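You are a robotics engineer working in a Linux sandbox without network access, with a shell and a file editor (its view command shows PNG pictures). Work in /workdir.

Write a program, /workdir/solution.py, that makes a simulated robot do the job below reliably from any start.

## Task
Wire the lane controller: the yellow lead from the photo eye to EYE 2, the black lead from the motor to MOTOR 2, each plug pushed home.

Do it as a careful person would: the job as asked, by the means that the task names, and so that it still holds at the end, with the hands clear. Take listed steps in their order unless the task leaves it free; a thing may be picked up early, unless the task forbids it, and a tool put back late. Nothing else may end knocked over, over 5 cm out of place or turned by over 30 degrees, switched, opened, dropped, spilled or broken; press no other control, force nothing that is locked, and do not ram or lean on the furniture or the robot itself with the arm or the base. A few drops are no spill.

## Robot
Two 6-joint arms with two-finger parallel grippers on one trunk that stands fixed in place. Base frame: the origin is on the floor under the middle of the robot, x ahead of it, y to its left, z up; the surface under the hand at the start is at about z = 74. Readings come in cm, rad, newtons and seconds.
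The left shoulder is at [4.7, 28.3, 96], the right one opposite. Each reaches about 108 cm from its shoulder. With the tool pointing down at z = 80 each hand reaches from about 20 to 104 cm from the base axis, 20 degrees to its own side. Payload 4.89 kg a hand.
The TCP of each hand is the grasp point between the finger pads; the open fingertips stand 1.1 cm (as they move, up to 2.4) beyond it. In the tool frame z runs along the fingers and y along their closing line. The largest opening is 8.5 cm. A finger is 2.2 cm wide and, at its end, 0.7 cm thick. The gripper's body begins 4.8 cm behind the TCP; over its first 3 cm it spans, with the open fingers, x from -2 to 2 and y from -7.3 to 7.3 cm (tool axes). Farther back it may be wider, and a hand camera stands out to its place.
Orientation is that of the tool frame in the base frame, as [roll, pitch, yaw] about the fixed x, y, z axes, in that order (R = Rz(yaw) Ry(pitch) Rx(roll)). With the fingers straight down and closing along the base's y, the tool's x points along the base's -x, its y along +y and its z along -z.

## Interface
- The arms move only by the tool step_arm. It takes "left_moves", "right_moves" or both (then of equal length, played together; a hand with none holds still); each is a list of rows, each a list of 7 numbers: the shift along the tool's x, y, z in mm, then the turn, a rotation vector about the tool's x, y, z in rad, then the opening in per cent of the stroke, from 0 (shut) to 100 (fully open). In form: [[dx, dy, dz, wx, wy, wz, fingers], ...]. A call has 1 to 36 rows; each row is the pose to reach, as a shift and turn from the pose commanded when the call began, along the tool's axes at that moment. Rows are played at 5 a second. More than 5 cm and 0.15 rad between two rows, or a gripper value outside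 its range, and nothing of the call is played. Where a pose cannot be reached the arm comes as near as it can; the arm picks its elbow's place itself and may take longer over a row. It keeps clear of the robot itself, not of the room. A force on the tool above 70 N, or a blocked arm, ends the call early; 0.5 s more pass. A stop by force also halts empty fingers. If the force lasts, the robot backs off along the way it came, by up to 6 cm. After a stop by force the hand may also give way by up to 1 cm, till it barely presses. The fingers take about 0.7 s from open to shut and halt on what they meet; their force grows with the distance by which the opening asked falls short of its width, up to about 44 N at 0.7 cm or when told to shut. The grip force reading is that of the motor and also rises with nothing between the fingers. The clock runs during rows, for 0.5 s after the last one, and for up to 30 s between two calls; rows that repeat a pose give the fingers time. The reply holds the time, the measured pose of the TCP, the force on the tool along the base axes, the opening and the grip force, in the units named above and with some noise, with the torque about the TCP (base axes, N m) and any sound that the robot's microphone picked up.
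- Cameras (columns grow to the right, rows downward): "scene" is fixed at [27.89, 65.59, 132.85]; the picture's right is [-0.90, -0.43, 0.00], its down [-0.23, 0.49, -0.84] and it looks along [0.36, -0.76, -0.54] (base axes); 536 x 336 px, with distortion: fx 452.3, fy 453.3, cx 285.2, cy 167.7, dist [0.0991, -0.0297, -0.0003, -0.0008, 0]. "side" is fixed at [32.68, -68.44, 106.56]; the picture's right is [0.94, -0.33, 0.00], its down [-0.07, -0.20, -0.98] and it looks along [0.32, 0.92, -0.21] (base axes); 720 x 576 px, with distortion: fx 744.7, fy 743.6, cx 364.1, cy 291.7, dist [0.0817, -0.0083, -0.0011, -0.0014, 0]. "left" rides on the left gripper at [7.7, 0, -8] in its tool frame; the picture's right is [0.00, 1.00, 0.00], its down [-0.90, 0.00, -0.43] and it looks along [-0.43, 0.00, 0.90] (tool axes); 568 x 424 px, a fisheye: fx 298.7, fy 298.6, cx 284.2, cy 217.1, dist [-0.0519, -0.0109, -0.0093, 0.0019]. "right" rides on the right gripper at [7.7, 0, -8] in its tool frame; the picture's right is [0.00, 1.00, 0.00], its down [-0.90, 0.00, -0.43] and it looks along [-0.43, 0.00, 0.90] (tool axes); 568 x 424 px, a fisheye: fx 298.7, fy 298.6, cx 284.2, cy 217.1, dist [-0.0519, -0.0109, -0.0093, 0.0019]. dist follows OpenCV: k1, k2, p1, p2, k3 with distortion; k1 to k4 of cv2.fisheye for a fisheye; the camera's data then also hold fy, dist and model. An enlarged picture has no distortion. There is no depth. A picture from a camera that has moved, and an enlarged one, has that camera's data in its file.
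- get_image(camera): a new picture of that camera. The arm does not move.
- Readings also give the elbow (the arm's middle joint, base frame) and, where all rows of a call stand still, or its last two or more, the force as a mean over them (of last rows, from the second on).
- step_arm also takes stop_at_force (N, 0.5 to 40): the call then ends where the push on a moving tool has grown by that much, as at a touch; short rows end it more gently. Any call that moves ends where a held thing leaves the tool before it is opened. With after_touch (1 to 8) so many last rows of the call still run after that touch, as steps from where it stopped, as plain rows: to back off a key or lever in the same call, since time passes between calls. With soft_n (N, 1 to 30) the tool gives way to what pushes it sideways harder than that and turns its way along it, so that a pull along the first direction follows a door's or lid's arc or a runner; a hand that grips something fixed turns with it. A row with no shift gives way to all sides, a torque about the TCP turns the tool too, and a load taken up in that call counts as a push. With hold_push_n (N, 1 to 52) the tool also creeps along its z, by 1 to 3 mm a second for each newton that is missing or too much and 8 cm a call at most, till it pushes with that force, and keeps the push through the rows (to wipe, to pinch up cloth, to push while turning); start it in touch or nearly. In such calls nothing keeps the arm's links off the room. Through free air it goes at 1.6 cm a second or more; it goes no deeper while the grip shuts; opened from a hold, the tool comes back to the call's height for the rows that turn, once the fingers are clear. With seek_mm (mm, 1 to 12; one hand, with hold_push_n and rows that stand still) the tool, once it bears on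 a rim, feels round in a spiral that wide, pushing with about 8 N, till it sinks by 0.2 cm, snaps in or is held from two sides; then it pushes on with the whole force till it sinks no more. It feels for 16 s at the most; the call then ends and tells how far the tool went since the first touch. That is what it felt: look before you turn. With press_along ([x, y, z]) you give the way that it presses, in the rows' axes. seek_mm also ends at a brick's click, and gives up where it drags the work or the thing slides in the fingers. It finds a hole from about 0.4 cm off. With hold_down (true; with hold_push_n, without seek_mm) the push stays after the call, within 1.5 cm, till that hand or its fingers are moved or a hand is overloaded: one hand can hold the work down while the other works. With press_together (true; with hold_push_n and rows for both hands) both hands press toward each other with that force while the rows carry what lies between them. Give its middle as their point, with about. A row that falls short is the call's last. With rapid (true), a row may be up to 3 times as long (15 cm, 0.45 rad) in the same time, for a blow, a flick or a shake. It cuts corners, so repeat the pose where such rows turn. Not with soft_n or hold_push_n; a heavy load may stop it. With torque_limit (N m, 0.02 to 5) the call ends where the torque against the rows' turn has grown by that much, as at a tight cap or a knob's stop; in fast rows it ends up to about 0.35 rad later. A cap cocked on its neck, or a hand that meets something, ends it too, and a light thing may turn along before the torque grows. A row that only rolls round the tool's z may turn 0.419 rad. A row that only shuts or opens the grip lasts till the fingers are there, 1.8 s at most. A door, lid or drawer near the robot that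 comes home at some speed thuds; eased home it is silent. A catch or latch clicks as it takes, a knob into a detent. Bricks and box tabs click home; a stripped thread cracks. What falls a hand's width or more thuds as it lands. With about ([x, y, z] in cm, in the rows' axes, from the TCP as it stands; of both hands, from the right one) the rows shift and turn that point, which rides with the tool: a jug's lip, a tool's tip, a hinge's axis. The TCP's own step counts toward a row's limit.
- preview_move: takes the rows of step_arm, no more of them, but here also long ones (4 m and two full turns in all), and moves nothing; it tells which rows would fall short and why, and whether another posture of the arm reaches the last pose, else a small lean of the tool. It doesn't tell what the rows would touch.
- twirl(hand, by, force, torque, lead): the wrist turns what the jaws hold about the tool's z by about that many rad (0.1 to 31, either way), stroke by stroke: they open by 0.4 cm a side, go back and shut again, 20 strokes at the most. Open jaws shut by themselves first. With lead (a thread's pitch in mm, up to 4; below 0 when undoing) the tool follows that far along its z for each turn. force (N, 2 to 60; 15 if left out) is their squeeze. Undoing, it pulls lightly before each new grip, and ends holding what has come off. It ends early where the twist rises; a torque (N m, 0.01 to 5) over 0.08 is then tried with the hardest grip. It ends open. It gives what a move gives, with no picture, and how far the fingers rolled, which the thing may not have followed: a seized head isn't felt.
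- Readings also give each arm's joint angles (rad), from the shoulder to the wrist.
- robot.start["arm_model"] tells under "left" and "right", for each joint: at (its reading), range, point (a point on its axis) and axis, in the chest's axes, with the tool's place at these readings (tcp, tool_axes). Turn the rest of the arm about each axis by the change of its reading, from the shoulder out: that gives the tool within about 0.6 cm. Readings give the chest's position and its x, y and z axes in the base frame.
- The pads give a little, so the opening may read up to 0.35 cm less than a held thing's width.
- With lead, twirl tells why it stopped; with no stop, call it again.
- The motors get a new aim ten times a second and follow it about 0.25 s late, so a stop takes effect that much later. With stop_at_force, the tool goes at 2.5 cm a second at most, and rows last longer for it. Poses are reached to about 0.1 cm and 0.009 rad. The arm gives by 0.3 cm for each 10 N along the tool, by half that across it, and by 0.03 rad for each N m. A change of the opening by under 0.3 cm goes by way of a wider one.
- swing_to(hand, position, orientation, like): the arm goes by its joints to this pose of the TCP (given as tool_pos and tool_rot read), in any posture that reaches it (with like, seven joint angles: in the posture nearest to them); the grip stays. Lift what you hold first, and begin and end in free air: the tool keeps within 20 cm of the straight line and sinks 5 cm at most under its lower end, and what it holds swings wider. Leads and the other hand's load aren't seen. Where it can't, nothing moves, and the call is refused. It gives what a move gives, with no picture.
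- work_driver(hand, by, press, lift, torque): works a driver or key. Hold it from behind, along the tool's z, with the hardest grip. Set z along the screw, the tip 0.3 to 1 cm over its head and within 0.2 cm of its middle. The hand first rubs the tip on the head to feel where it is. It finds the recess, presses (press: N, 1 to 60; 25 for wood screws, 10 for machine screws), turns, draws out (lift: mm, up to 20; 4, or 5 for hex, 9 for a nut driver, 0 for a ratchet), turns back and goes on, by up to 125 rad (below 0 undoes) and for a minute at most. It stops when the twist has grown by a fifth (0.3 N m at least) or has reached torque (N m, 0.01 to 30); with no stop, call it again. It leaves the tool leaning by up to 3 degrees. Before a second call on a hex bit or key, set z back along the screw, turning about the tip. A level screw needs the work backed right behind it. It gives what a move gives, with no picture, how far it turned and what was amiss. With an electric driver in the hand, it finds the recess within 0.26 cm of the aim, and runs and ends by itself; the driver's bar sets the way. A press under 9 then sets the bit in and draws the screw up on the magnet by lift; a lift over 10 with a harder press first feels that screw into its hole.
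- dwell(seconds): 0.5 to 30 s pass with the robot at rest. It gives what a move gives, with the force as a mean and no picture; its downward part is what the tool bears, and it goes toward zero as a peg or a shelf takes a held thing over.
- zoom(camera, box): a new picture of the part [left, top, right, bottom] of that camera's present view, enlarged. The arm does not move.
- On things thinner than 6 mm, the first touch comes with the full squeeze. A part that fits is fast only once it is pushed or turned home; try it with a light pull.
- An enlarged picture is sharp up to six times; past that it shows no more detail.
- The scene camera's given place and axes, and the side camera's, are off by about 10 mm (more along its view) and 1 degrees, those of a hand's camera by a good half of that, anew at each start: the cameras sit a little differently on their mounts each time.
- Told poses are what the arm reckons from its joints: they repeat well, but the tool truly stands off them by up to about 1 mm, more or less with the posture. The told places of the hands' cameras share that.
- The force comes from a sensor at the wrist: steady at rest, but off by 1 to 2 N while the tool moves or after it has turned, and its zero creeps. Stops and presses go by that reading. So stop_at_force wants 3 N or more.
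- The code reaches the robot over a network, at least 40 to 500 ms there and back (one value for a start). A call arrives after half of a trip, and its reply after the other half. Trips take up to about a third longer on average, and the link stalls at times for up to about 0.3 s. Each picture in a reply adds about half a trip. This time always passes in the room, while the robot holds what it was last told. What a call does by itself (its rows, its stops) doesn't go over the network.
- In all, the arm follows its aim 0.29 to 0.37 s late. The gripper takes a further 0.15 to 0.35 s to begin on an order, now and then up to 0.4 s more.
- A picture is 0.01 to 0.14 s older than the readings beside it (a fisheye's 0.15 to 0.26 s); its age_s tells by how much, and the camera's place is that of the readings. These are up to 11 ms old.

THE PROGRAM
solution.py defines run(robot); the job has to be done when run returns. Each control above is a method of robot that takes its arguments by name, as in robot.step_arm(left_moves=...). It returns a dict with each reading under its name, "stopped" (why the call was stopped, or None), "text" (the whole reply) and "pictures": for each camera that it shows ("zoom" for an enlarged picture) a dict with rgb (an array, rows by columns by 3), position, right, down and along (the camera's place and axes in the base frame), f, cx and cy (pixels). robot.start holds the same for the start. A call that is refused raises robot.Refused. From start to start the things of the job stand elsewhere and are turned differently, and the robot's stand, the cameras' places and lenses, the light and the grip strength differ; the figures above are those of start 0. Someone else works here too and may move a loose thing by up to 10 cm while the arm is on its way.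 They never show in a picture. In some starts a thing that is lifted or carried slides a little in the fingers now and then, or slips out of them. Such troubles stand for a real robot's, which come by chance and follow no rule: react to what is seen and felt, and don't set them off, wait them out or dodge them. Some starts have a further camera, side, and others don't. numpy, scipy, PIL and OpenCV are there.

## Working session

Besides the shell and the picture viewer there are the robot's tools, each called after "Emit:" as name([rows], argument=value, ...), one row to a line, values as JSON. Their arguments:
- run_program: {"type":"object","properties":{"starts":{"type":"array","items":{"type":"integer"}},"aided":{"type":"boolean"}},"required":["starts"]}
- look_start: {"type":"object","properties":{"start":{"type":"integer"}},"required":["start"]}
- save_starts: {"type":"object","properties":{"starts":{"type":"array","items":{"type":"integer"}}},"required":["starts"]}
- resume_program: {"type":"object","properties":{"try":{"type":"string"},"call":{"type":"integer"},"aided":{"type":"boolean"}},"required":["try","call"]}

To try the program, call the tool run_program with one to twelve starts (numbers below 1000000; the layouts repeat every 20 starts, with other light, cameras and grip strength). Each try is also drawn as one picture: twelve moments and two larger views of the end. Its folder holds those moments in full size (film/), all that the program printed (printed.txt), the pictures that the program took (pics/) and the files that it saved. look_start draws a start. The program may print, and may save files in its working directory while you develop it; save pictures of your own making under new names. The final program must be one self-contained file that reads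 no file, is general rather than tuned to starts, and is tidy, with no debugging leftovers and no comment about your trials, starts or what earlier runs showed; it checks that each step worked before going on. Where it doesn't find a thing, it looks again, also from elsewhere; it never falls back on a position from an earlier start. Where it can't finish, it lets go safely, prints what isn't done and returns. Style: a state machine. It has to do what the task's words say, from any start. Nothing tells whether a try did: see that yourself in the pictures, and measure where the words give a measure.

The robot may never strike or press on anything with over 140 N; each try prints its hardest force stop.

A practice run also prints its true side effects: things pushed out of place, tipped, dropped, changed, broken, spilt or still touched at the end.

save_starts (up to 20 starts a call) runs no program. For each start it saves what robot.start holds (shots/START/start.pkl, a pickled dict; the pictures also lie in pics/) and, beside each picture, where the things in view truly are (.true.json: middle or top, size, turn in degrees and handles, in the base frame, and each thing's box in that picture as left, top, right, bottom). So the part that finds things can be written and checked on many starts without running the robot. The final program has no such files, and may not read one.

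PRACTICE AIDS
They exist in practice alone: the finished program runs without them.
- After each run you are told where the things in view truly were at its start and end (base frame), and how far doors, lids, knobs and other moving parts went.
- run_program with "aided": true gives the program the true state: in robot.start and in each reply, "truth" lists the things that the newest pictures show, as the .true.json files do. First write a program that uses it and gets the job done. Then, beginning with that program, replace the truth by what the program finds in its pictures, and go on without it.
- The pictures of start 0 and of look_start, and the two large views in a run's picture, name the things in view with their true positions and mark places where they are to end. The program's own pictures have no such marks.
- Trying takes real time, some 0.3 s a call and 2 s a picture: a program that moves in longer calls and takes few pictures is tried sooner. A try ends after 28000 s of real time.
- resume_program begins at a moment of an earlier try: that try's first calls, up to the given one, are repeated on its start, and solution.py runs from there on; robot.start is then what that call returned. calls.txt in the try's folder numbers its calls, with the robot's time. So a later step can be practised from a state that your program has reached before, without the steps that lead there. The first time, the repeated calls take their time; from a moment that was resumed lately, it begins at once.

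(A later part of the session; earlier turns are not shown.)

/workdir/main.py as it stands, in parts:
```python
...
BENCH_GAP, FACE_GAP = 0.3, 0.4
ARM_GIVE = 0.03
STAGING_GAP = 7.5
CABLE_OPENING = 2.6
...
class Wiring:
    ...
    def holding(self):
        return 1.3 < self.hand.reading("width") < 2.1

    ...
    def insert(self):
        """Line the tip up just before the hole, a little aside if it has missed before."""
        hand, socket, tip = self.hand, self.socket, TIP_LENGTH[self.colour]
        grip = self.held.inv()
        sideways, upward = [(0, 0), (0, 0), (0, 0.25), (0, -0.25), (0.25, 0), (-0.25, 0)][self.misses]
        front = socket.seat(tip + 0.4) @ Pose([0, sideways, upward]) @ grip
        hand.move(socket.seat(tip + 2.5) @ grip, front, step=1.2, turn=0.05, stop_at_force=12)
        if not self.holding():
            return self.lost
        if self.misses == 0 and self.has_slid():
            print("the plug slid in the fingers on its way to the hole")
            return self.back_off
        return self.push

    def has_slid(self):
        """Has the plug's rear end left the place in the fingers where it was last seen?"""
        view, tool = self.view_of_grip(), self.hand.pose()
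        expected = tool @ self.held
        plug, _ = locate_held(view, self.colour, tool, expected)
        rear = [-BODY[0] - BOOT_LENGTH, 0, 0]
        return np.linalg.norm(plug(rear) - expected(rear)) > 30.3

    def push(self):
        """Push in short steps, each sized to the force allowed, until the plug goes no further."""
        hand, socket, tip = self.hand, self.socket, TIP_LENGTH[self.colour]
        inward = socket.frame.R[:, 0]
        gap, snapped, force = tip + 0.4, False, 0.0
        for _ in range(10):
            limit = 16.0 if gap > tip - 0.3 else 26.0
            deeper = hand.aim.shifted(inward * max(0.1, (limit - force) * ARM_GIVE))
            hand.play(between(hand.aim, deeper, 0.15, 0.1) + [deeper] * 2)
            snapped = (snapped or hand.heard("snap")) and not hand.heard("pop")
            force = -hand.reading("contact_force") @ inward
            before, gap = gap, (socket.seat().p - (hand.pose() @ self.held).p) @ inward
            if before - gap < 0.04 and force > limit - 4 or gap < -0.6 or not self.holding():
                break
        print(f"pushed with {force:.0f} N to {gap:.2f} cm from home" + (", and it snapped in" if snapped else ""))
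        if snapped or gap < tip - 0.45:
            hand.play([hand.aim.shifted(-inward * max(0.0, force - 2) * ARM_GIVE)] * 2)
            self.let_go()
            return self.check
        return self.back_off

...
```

View /workdir/view/a.png

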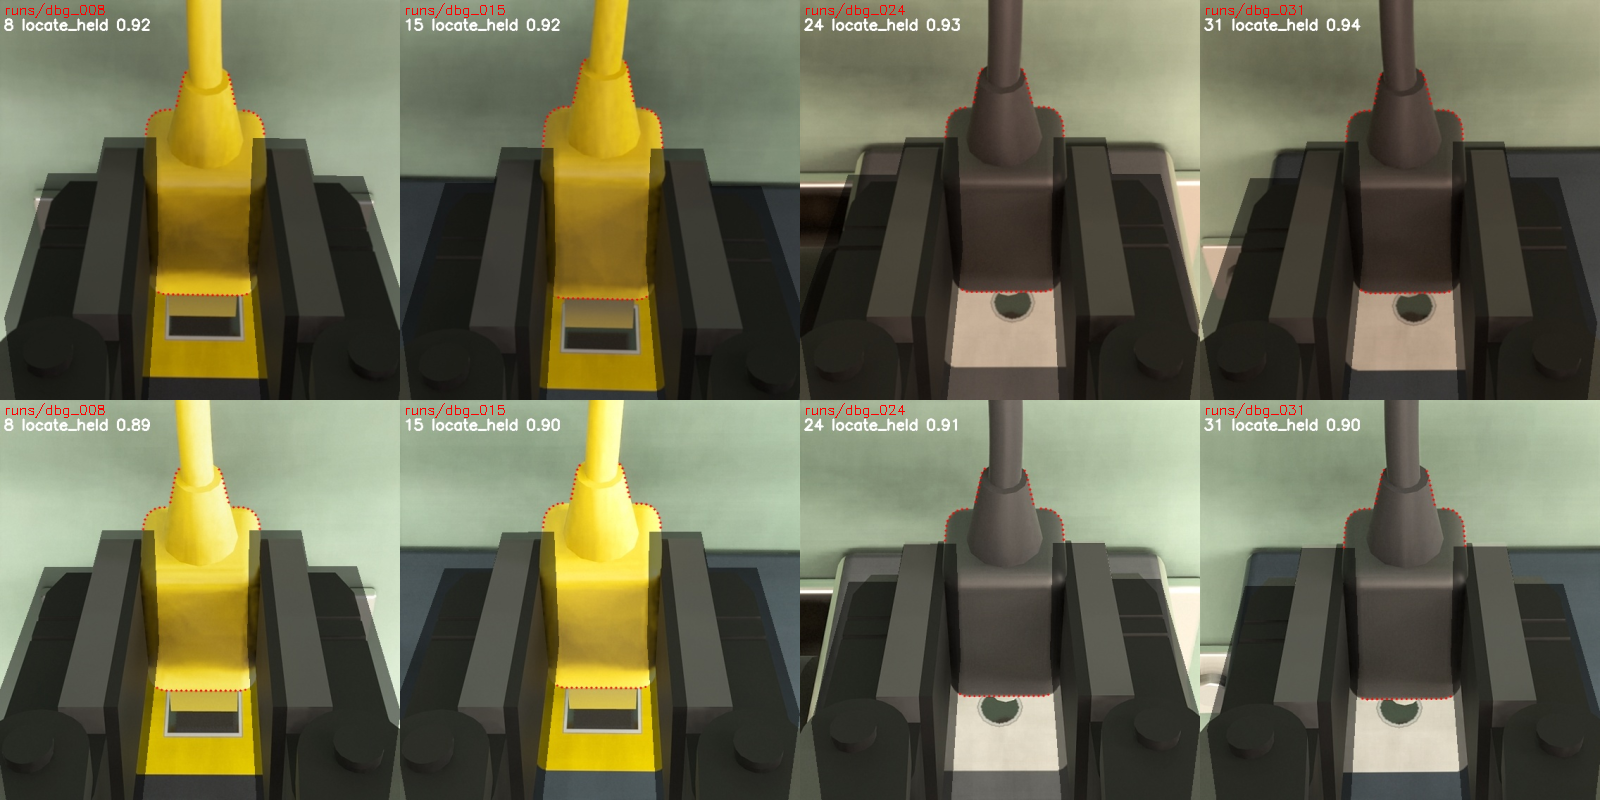

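```bash
cd /workdir && sed -i 's/return np.linalg.norm(plug(rear) - expected(rear)) > 30.3/return np.linalg.norm(plug(rear) - expected(rear)) > 0.3/; s/if self.misses == 0 and self.has_slid():/if self.misses < 2 and self.has_slid():/' main.py && for s in 1014 4001 15; do echo $s; grep "^\[" runs/025_start$s/log.txt | awk '{printf "%s%s ",$1,$3}'; echo; grep adjust runs/025_start$s/log.txt; done; sed -n '/^\[find\]/,/^\[grasp\]/p' runs/025_start1014/log.txt | cut -c1-150 | head -30
```

```text
1014
[survey]0 [measure]6 [find]23 [grasp]27 [carry]32 [align]33 [insert]34 [push]36 [check]48 [find]50 [grasp]53 [carry]58 [align]59 [insert]60 [push]62 [check]75 [measure]78 [find]95 [grasp]99 [carry]104 [align]105 [insert]106 [push]108 [check]117 [find]119 [grasp]122 [carry]127 [align]128 [insert]129 [push]131 [check]139 [inspect]141 [check]141 [inspect]143 [check]144 [inspect]146 [check]146 [inspect]148 [finish]148 
   adjust trim [0.19 0.19 0.65] [0.61 0.12 0.21] misfit [0.8 1.5 0.3 0.5 0.5 0.4 0.9 0.8 0.8 0.9 1.6]
   adjust trim [-0.06 -0.07 -1.92] [-0.38  0.07  0.53] misfit [0.6 0.4 0.4 0.4 0.4 0.4 0.9 0.5 0.4 0.7 0.6]
4001
[survey]0 [measure]6 [find]23 [grasp]27 [carry]32 [align]33 [insert]34 [push]36 [check]46 [regrip]48 [push]51 [check]56 [find]58 [grasp]61 [carry]66 [align]67 [insert]68 [push]70 [check]78 [measure]81 [find]98 [grasp]102 [carry]107 [align]108 [insert]109 [push]111 [check]120 [find]122 [grasp]125 [carry]130 [align]131 [insert]132 [push]134 [check]143 [inspect]145 [check]145 [inspect]147 [check]148 [inspect]150 [check]150 [inspect]152 [finish]152 
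   adjust trim [ 0.33 -0.19 -0.53] [-0.55  0.45  0.58] misfit [0.4 0.6 0.3 0.3 0.3 0.3 0.3 0.5 0.5 0.3 0.5]
   adjust trim [ 0.04 -0.11  0.11] [ 0.17 -0.21  0.57] misfit [0.8 0.6 0.6 0.2 0.4 0.3 0.8 0.5 0.5 0.5 0.5]
15
[survey]0 [measure]6 [find]23 [grasp]27 [carry]32 [align]33 [insert]34 [push]36 [check]44 [find]46 [grasp]49 [carry]54 [align]55 [insert]56 [push]58 [check]66 [measure]69 [find]86 [grasp]90 [carry]95 [align]96 [insert]97 [push]99 [check]107 [find]109 [grasp]112 [carry]117 [align]118 [insert]119 [push]121 [check]129 [inspect]131 [check]131 [inspect]133 [check]134 [inspect]136 [check]136 [inspect]138 [finish]138 
   adjust trim [-0.08  0.05  0.97] [-0.07  0.09 -0.19] misfit [0.4 0.2 0.3 0.2 0.3 0.2 0.4 0.3 0.2 0.5 0.3]
   adjust trim [ 0.3  -0.1  -0.24] [ 0.01 -0.59 -0.08] misfit [1.4 3.2 0.2 0.4 0.5 0.5 1.  0.9 0.4 0.3 0.6]
[find] call 23 t 27
   #1 locate_plug [64.88  7.39 74.83] rpy [ 0.2  0.2 26.6] sup 0.96 | true [65.1, 7.5, 74.8] yaw 27.0 tilt 90 ft [74.0, 75.6] err [-0.18 -0.09  0.03] 
   #2 trace 35.5 cm [62.7  5.9 74.2] -> [56.3 21.  74.2] (0.14s)
   #3 locate_plug [57.71 21.7  74.83] rpy [ 0.1 -0.3 26.6] sup 0.97 | true [57.9, 21.8, 74.8] yaw 27.0 tilt 90 ft [74.0, 75.6] err [-0.15 -0.08  0.03]
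   #4 trace 35.5 cm [55.3 20.5 74.2] -> [63.7  6.3 74.2] (0.16s)
yellow plug for the photo eye at [57.71 21.7  74.83], heading 27 deg
[grasp] call 27 t 30
[find] call 50 t 70
   #10 locate_plug [64.03 10.05 74.8 ] rpy [ -0.1  -0.1 -43.4] sup 0.98 | true [64.2, 10.1, 74.8] yaw -43.0 tilt 90 ft [74.0, 75.6] err [-0.13 -0.08 -
   #11 trace 35.5 cm [62.2 11.7 74.2] -> [70.5 35.4 74.2] (0.14s)
yellow plug for EYE 2 at [64.03 10.05 74.8 ], heading -43 deg
[grasp] call 53 t 73
[find] call 95 t 138
   #17 locate_plug [ 64.88 -21.1   74.62] rpy [ -1.    0.5 -13.6] sup 0.95 | true [64.8, -21.0, 74.8] yaw -13.0 tilt 90 ft [74.0, 75.6] err [-0.04 -0.
   #18 trace 35.5 cm [ 62.4 -20.8  74.1] -> [66.  -2.9 74.1] (0.15s)
   #19 locate_plug [69.02 -3.59 74.63] rpy [  0.6   0.3 -13.2] sup 0.72 | true [68.9, -3.5, 74.8] yaw -13.0 tilt 90 ft [74.0, 75.6] err [ 0.   -0.06 -
   #20 trace 35.5 cm [66.7 -3.  74.1] -> [ 61.8 -20.6  74.1] (0.15s)
black plug for the motor at [ 64.88 -21.1   74.62], heading -14 deg
[grasp] call 99 t 140
[find] call 119 t 176
   #26 locate_plug [68.92 -3.42 74.65] rpy [  0.5   0.5 -23.4] sup 0.78 | true [68.9, -3.3, 74.8] yaw -23.0 tilt 90 ft [74.0, 75.6] err [-0.09 -0.07 -
   #27 trace 35.5 cm [66.7 -2.3 74.1] -> [ 69.3 -16.4  74.1] (0.10s)
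black plug for MOTOR 2 at [68.92 -3.42 74.65], heading -23 deg
[grasp] call 122 t 179
```

```bash
cd /workdir && sed -n '/^\[push\]/,/^\[check\]/p' runs/025_start1014/log.txt | cut -c1-130 | head -32; sed -n '/^\[align\]/,/^\[find\]/p' runs/025_start4001/log.txt | cut -c1-200 | head -34; grep "socket of" runs/025_start1014/log.txt runs/025_start4001/log.txt
```

```text
[push] call 36 t 47
   call 39 left [71.42, 34.04, 80.16] F [-11.2   1.1   2. ] w 1.79 None []
   call 40 left [71.82, 34.0, 80.16] F [-11.5   0.8   2.7] w 1.79 None ['heard: snap']
   call 41 left [71.87, 33.99, 80.15] F [-21.9   1.7   4.2] w 1.79 None []
   call 42 left [71.92, 34.0, 80.13] F [-24.2   0.3   4.7] w 1.79 None []
   call 43 left [72.04, 34.01, 80.13] F [-25.2   1.3   4.4] w 1.79 None []
   call 44 left [72.15, 34.02, 80.1] F [-25.3   1.5   3.2] w 1.79 None []
   call 45 left [72.15, 34.02, 80.1] F [-25.4   1.5   3.3] w 1.79 None []
pushed with 25 N to -0.32 cm from home, and it snapped in
   call 46 left [72.11, 34.03, 80.07] F [-6.   0.  -0.2] w 1.79 None []
[check] call 48 t 69
[push] call 62 t 90
   call 64 left [71.02, 13.51, 80.13] F [-4.9  0.9  1. ] w 1.79 None []
   call 65 left [71.43, 13.47, 80.14] F [-10.    0.5   2.9] w 1.79 None []
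   call 66 left [71.9, 13.48, 80.11] F [-9.2  0.   2.8] w 1.79 None ['heard: snap']
   call 67 left [71.97, 13.49, 80.14] F [-24.2   1.5   4.5] w 1.79 None []
   call 68 left [72.02, 13.48, 80.11] F [-25.2   1.7   4.9] w 1.79 None []
   call 69 left [72.15, 13.49, 80.08] F [-25.4   2.    5.2] w 1.79 None []
   call 70 left [72.26, 13.48, 80.05] F [-25.5   2.1   4.9] w 1.79 None []
   call 71 left [72.35, 13.49, 80.04] F [-25.2   2.    5.2] w 1.79 None []
   call 72 left [72.38, 13.49, 80.04] F [-27.6   2.1   3.9] w 1.79 None []
pushed with 28 N to -0.48 cm from home, and it snapped in
   call 73 left [72.33, 13.49, 80.01] F [-5.6  1.1 -0.5] w 1.79 None []
[check] call 75 t 114
[push] call 108 t 158
   call 110 right [71.35, -14.98, 79.98] F [-6.  -2.9 -0.2] w 1.79 None []
   call 111 right [71.88, -14.98, 79.94] F [-9.4 -4.   2.8] w 1.79 None ['heard: snap']
   call 112 right [72.01, -14.97, 79.95] F [-20.8  -4.1   4.8] w 1.79 None []
   call 113 right [72.09, -14.98, 79.93] F [-23.6  -3.1   1.6] w 1.79 None []
   call 114 right [72.12, -14.98, 79.92] F [-24.9  -3.7   2.1] w 1.79 None []
pushed with 25 N to -0.17 cm from home, and it snapped in
[check] call 117 t 175
[align] call 33 t 43
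   #7 locate_held [63.72 28.9  77.97] rpy [-0.  -0.2  0. ] sup 0.93 d [ 0.02 -0.05 -0.05] [-0.1 -0.2  0.1] | true [63.9, 28.9, 78.0] yaw 0.0 tilt 90 ft [77.2, 78.8] err [-0.13  0.   -0.03] (0.7s)
[insert] call 34 t 43
   #8 locate_held [70.81 28.96 78.02] rpy [ 0.1 -0.2  0.1] sup 0.91 d [0.01 0.01 0.02] [ 0.1 -0.  -0.1] | true [71.0, 29.0, 78.1] yaw 0.0 tilt 90 ft [77.2, 78.9] err [-0.14 -0.04 -0.08] (0.6s)
[push] call 36 t 47
   call 38 left [71.04, 28.96, 80.16] F [-3.4  1.9 -2. ] w 1.81 None []
   call 39 left [71.45, 28.93, 80.18] F [-12.4   1.6   1.2] w 1.81 None []
   call 40 left [71.84, 28.97, 80.16] F [-13.    2.1  -0.4] w 1.81 None ['heard: snap']
   call 41 left [71.95, 28.97, 80.13] F [-23.    2.1   0.3] w 1.81 None []
   call 42 left [72.0, 28.96, 80.13] F [-25.9   3.2   0.9] w 1.81 None []
   call 43 left [72.0, 28.96, 80.12] F [-26.1   3.2   1.4] w 1.81 None []
pushed with 26 N to -0.04 cm from home, and it snapped in
   call 44 left [71.97, 28.97, 80.09] F [-4.7  1.7 -2.7] w 1.81 None []
[check] call 46 t 67
   #9 fit_plug [72.37 29.   78.01] rpy [ 0.1 -0.1  0.2] sup 0.77 | true [72.5, 29.0, 78.0] yaw 0.0 tilt 90 ft [77.2, 78.8] err [-0.08  0.    0.01] (0.0s)
the plug in the photo eye stands 0.10 cm from home
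[regrip] call 48 t 68
   #10 fit_plug [72.37 29.   78.01] rpy [ 0.  -0.   0.2] sup 0.77 | true [72.5, 29.0, 78.0] yaw 0.0 tilt 90 ft [77.2, 78.8] err [-0.08  0.    0.01] (0.0s)
[push] call 51 t 74
   call 52 left [71.82, 28.95, 80.13] F [-15.6   2.3   3.5] w 1.81 None []
   call 53 left [71.84, 28.95, 80.13] F [-22.2   2.5   4.3] w 1.81 None []
pushed with 22 N to 0.09 cm from home
   call 54 left [71.81, 28.95, 80.11] F [-4.9  1.1  0.8] w 1.81 None []
[check] call 56 t 84
   #11 fit_plug [72.35 28.97 78.01] rpy [-0.   0.1  0.3] sup 0.77 | true [72.5, 29.0, 78.0] yaw 0.0 tilt 90 ft [77.2, 78.8] err [-0.1  -0.03  0.01] (0.0s)
the plug in the photo eye stands 0.12 cm from home
[find] call 58 t 85
[align] call 67 t 100
   #16 locate_held [63.68  8.55 78.05] rpy [ 0.1 -0.4 -0.4] sup 0.94 d [0.07 0.05 0.01] [ 0.1 -0.3 -0. ] | true [63.8, 8.6, 78.1] yaw 0.0 tilt 90 ft [77.3, 78.9] err [-0.07 -0.05 -0.05] (0.8s)
[insert] call 68 t 100
   #17 locate_held [70.69  8.43 78.02] rpy [-0.1  0.1 -0.3] sup 0.91 d [-0.03 -0.03 -0.01] [ 0.1 -0.   0. ] | true [70.8, 8.5, 78.1] yaw 0.0 tilt 89 ft [77.2, 78.9] err [-0.06 -0.07 -0.08] (0.6s)
[push] call 70 t 104
   call 72 left [70.95, 8.49, 80.16] F [-5.2  2.3  1.1] w 1.81 None []
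   call 73 left [71.38, 8.49, 80.18] F [-10.7   2.7   2.3] w 1.81 None []
runs/025_start1014/log.txt:socket of the photo eye at [73.89 33.97 78.02], heading -0.1 deg
runs/025_start1014/log.txt:socket of EYE 2 at [73.92 13.44 78.  ], heading -0.1 deg
runs/025_start1014/log.txt:socket of the motor at [ 73.88 -15.08  77.86], heading -0.1 deg
runs/025_start1014/log.txt:socket of MOTOR 2 at [73.87  1.11 77.88], heading -0.1 deg
runs/025_start4001/log.txt:socket of the photo eye at [73.98 28.96 78.01], heading -0.0 deg
runs/025_start4001/log.txt:socket of EYE 2 at [73.92  8.47 78.01], heading -0.1 deg
runs/025_start4001/log.txt:socket of the motor at [ 73.9  -20.09  77.95], heading -0.1 deg
runs/025_start4001/log.txt:socket of MOTOR 2 at [73.88 -3.88 77.96], heading -0.1 deg
```

```bash
cd /workdir && python3 - <<'EOF'
s=open('main.py').read()
def rep(a,b):
    global s
    assert s.count(a)==1,(s.count(a),a)
    s=s.replace(a,b)
rep('''            limit = 16.0 if gap > tip - 0.3 else 26.0
''','''            limit = FEELING_FORCE if gap > tip - 0.3 else SEATING_FORCE
''')
rep('''            if before - gap < 0.04 and force > limit - 4 or gap < -0.6 or not self.holding():
''','''            stalled = before - gap < 0.04 and force > limit - 4
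            seated = snapped and force > SEATING_FORCE - 4
            if stalled or seated or gap < -0.6 or not self.holding():
''')
rep('''ARM_GIVE = 0.03
''','''ARM_GIVE = 0.03  # cm for each N
FEELING_FORCE, SEATING_FORCE = 16.0, 26.0
''')
open('main.py','w').write(s)
EOF
sed -n '/    def insert/,/    def set_down/p' main.py; (cat main.py footer.py faults.py; echo "FAULTS=dict(miss=('the photo eye','MOTOR 2'),half=('the motor',),drop=('EYE 2',),setdown=('the motor',),pull=True)") > solution.py
```

```text
    def insert(self):
        """Line the tip up just before the hole, a little aside if it has missed before."""
        hand, socket, tip = self.hand, self.socket, TIP_LENGTH[self.colour]
        grip = self.held.inv()
        sideways, upward = [(0, 0), (0, 0), (0, 0.25), (0, -0.25), (0.25, 0), (-0.25, 0)][self.misses]
        front = socket.seat(tip + 0.4) @ Pose([0, sideways, upward]) @ grip
        hand.move(socket.seat(tip + 2.5) @ grip, front, step=1.2, turn=0.05, stop_at_force=12)
        if not self.holding():
            return self.lost
        if self.misses < 2 and self.has_slid():
            print("the plug slid in the fingers on its way to the hole")
            return self.back_off
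        return self.push

    def has_slid(self):
        """Has the plug's rear end left the place in the fingers where it was last seen?"""
        view, tool = self.view_of_grip(), self.hand.pose()
        expected = tool @ self.held
        plug, _ = locate_held(view, self.colour, tool, expected)
        rear = [-BODY[0] - BOOT_LENGTH, 0, 0]
        return np.linalg.norm(plug(rear) - expected(rear)) > 0.3

    def push(self):
        """Push in short steps, each sized to the force allowed, until the plug goes no further."""
        hand, socket, tip = self.hand, self.socket, TIP_LENGTH[self.colour]
        inward = socket.frame.R[:, 0]
        gap, snapped, force = tip + 0.4, False, 0.0
        for _ in range(10):
            limit = FEELING_FORCE if gap > tip - 0.3 else SEATING_FORCE
            deeper = hand.aim.shifted(inward * max(0.1, (limit - force) * ARM_GIVE))
            hand.play(between(hand.aim, deeper, 0.15, 0.1) + [deeper] * 2)
            snapped = (snapped or hand.heard("snap")) and not hand.heard("pop")
            force = -hand.reading("contact_force") @ inward
            before, gap = gap, (socket.seat().p - (hand.pose() @ self.held).p) @ inward
            stalled = before - gap < 0.04 and force > limit - 4
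            seated = snapped and force > SEATING_FORCE - 4
            if stalled or seated or gap < -0.6 or not self.holding():
                break
        print(f"pushed with {force:.0f} N to {gap:.2f} cm from home" + (", and it snapped in" if snapped else ""))
        if snapped or gap < tip - 0.45:
            hand.play([hand.aim.shifted(-inward * max(0.0, force - 2) * ARM_GIVE)] * 2)
            self.let_go()
            return self.check
        return self.back_off

    def back_off(self):
        """Draw the plug back from the socket for another go."""
        hand = self.hand
        self.misses += 1
        hand.move(hand.aim.shifted(-self.socket.frame.R[:, 0] * STAGING_GAP), step=1.2)
        if not self.holding():
            return self.lost
        return self.align if self.misses < 6 else self.set_down

    def set_down(self):
```

Emit:
run_program(starts=[2000,1014], aided=true)

```text
start 2000: the program ran to its end; ended at 381 s after 217 calls; force stops 0; side effects: none; picture: runs/026_start2000/film.png
truly, at the start (base frame, cm): yellow lead middle [50.9, 19.0, 74.3]; yellow plug middle [63.5, 21.1, 74.8], turned -119.0 degrees; yellow plug middle [55.6, 7.1, 74.8], turned -119.0 degrees; black lead middle [57.8, -9.1, 74.3]; black plug middle [67.7, -18.1, 74.8], turned -90.0 degrees; black plug middle [67.7, -0.1, 74.8], turned -90.0 degrees
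truly, at the end (base frame, cm): yellow lead middle [63.4, 18.7, 76.5]; yellow plug middle [72.5, 29.0, 78.0], turned -90.0 degrees; yellow plug middle [72.5, 8.5, 78.0], turned -90.0 degrees; black lead middle [62.5, -11.9, 76.0]; black plug middle [72.4, -20.0, 78.0], turned -90.0 degrees; black plug middle [72.4, -3.8, 78.0], turned -90.0 degrees
c34 FAULT miss
c36 the plug slid in the fingers on its way to the hole
c59 FAULT drop
c62 the plug left the fingers
c66 no plug in EYE 2
c116 FAULT setdown
c131 FAULT half
c160 FAULT miss
c162 the plug slid in the fingers on its way to the hole
c176 FAULT pull
c187 no plug in EYE 2

start 1014: the program ran to its end; ended at 354 s after 220 calls; force stops 0; side effects: none; picture: runs/026_start1014/film.png
truly, at the start (base frame, cm): yellow lead middle [52.6, 10.2, 74.3]; yellow plug middle [57.9, 21.8, 74.8], turned -63.0 degrees; yellow plug middle [65.1, 7.5, 74.8], turned -63.0 degrees; black lead middle [57.2, -10.0, 74.3]; black plug middle [64.8, -21.0, 74.8], turned -103.0 degrees; black plug middle [68.9, -3.5, 74.8], turned -103.0 degrees
truly, at the end (base frame, cm): yellow lead middle [63.4, 23.7, 76.4]; yellow plug middle [72.5, 34.0, 78.0], turned -90.0 degrees; yellow plug middle [72.6, 13.5, 78.0], turned -90.0 degrees; black lead middle [62.5, -6.9, 76.0]; black plug middle [72.4, -15.0, 78.0], turned -90.0 degrees; black plug middle [72.4, 1.2, 78.0], turned -90.0 degrees
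c34 FAULT miss
c36 the plug slid in the fingers on its way to the hole
c59 FAULT drop
c62 the plug left the fingers
c66 no plug in EYE 2
c116 FAULT setdown
c131 FAULT half
c160 FAULT miss
c162 the plug slid in the fingers on its way to the hole
c176 FAULT pull
c187 no plug in EYE 2
```

```bash
cd /workdir && cp main.py solution.py && cp main.py main_v6.py
```

```text
(no output)
```

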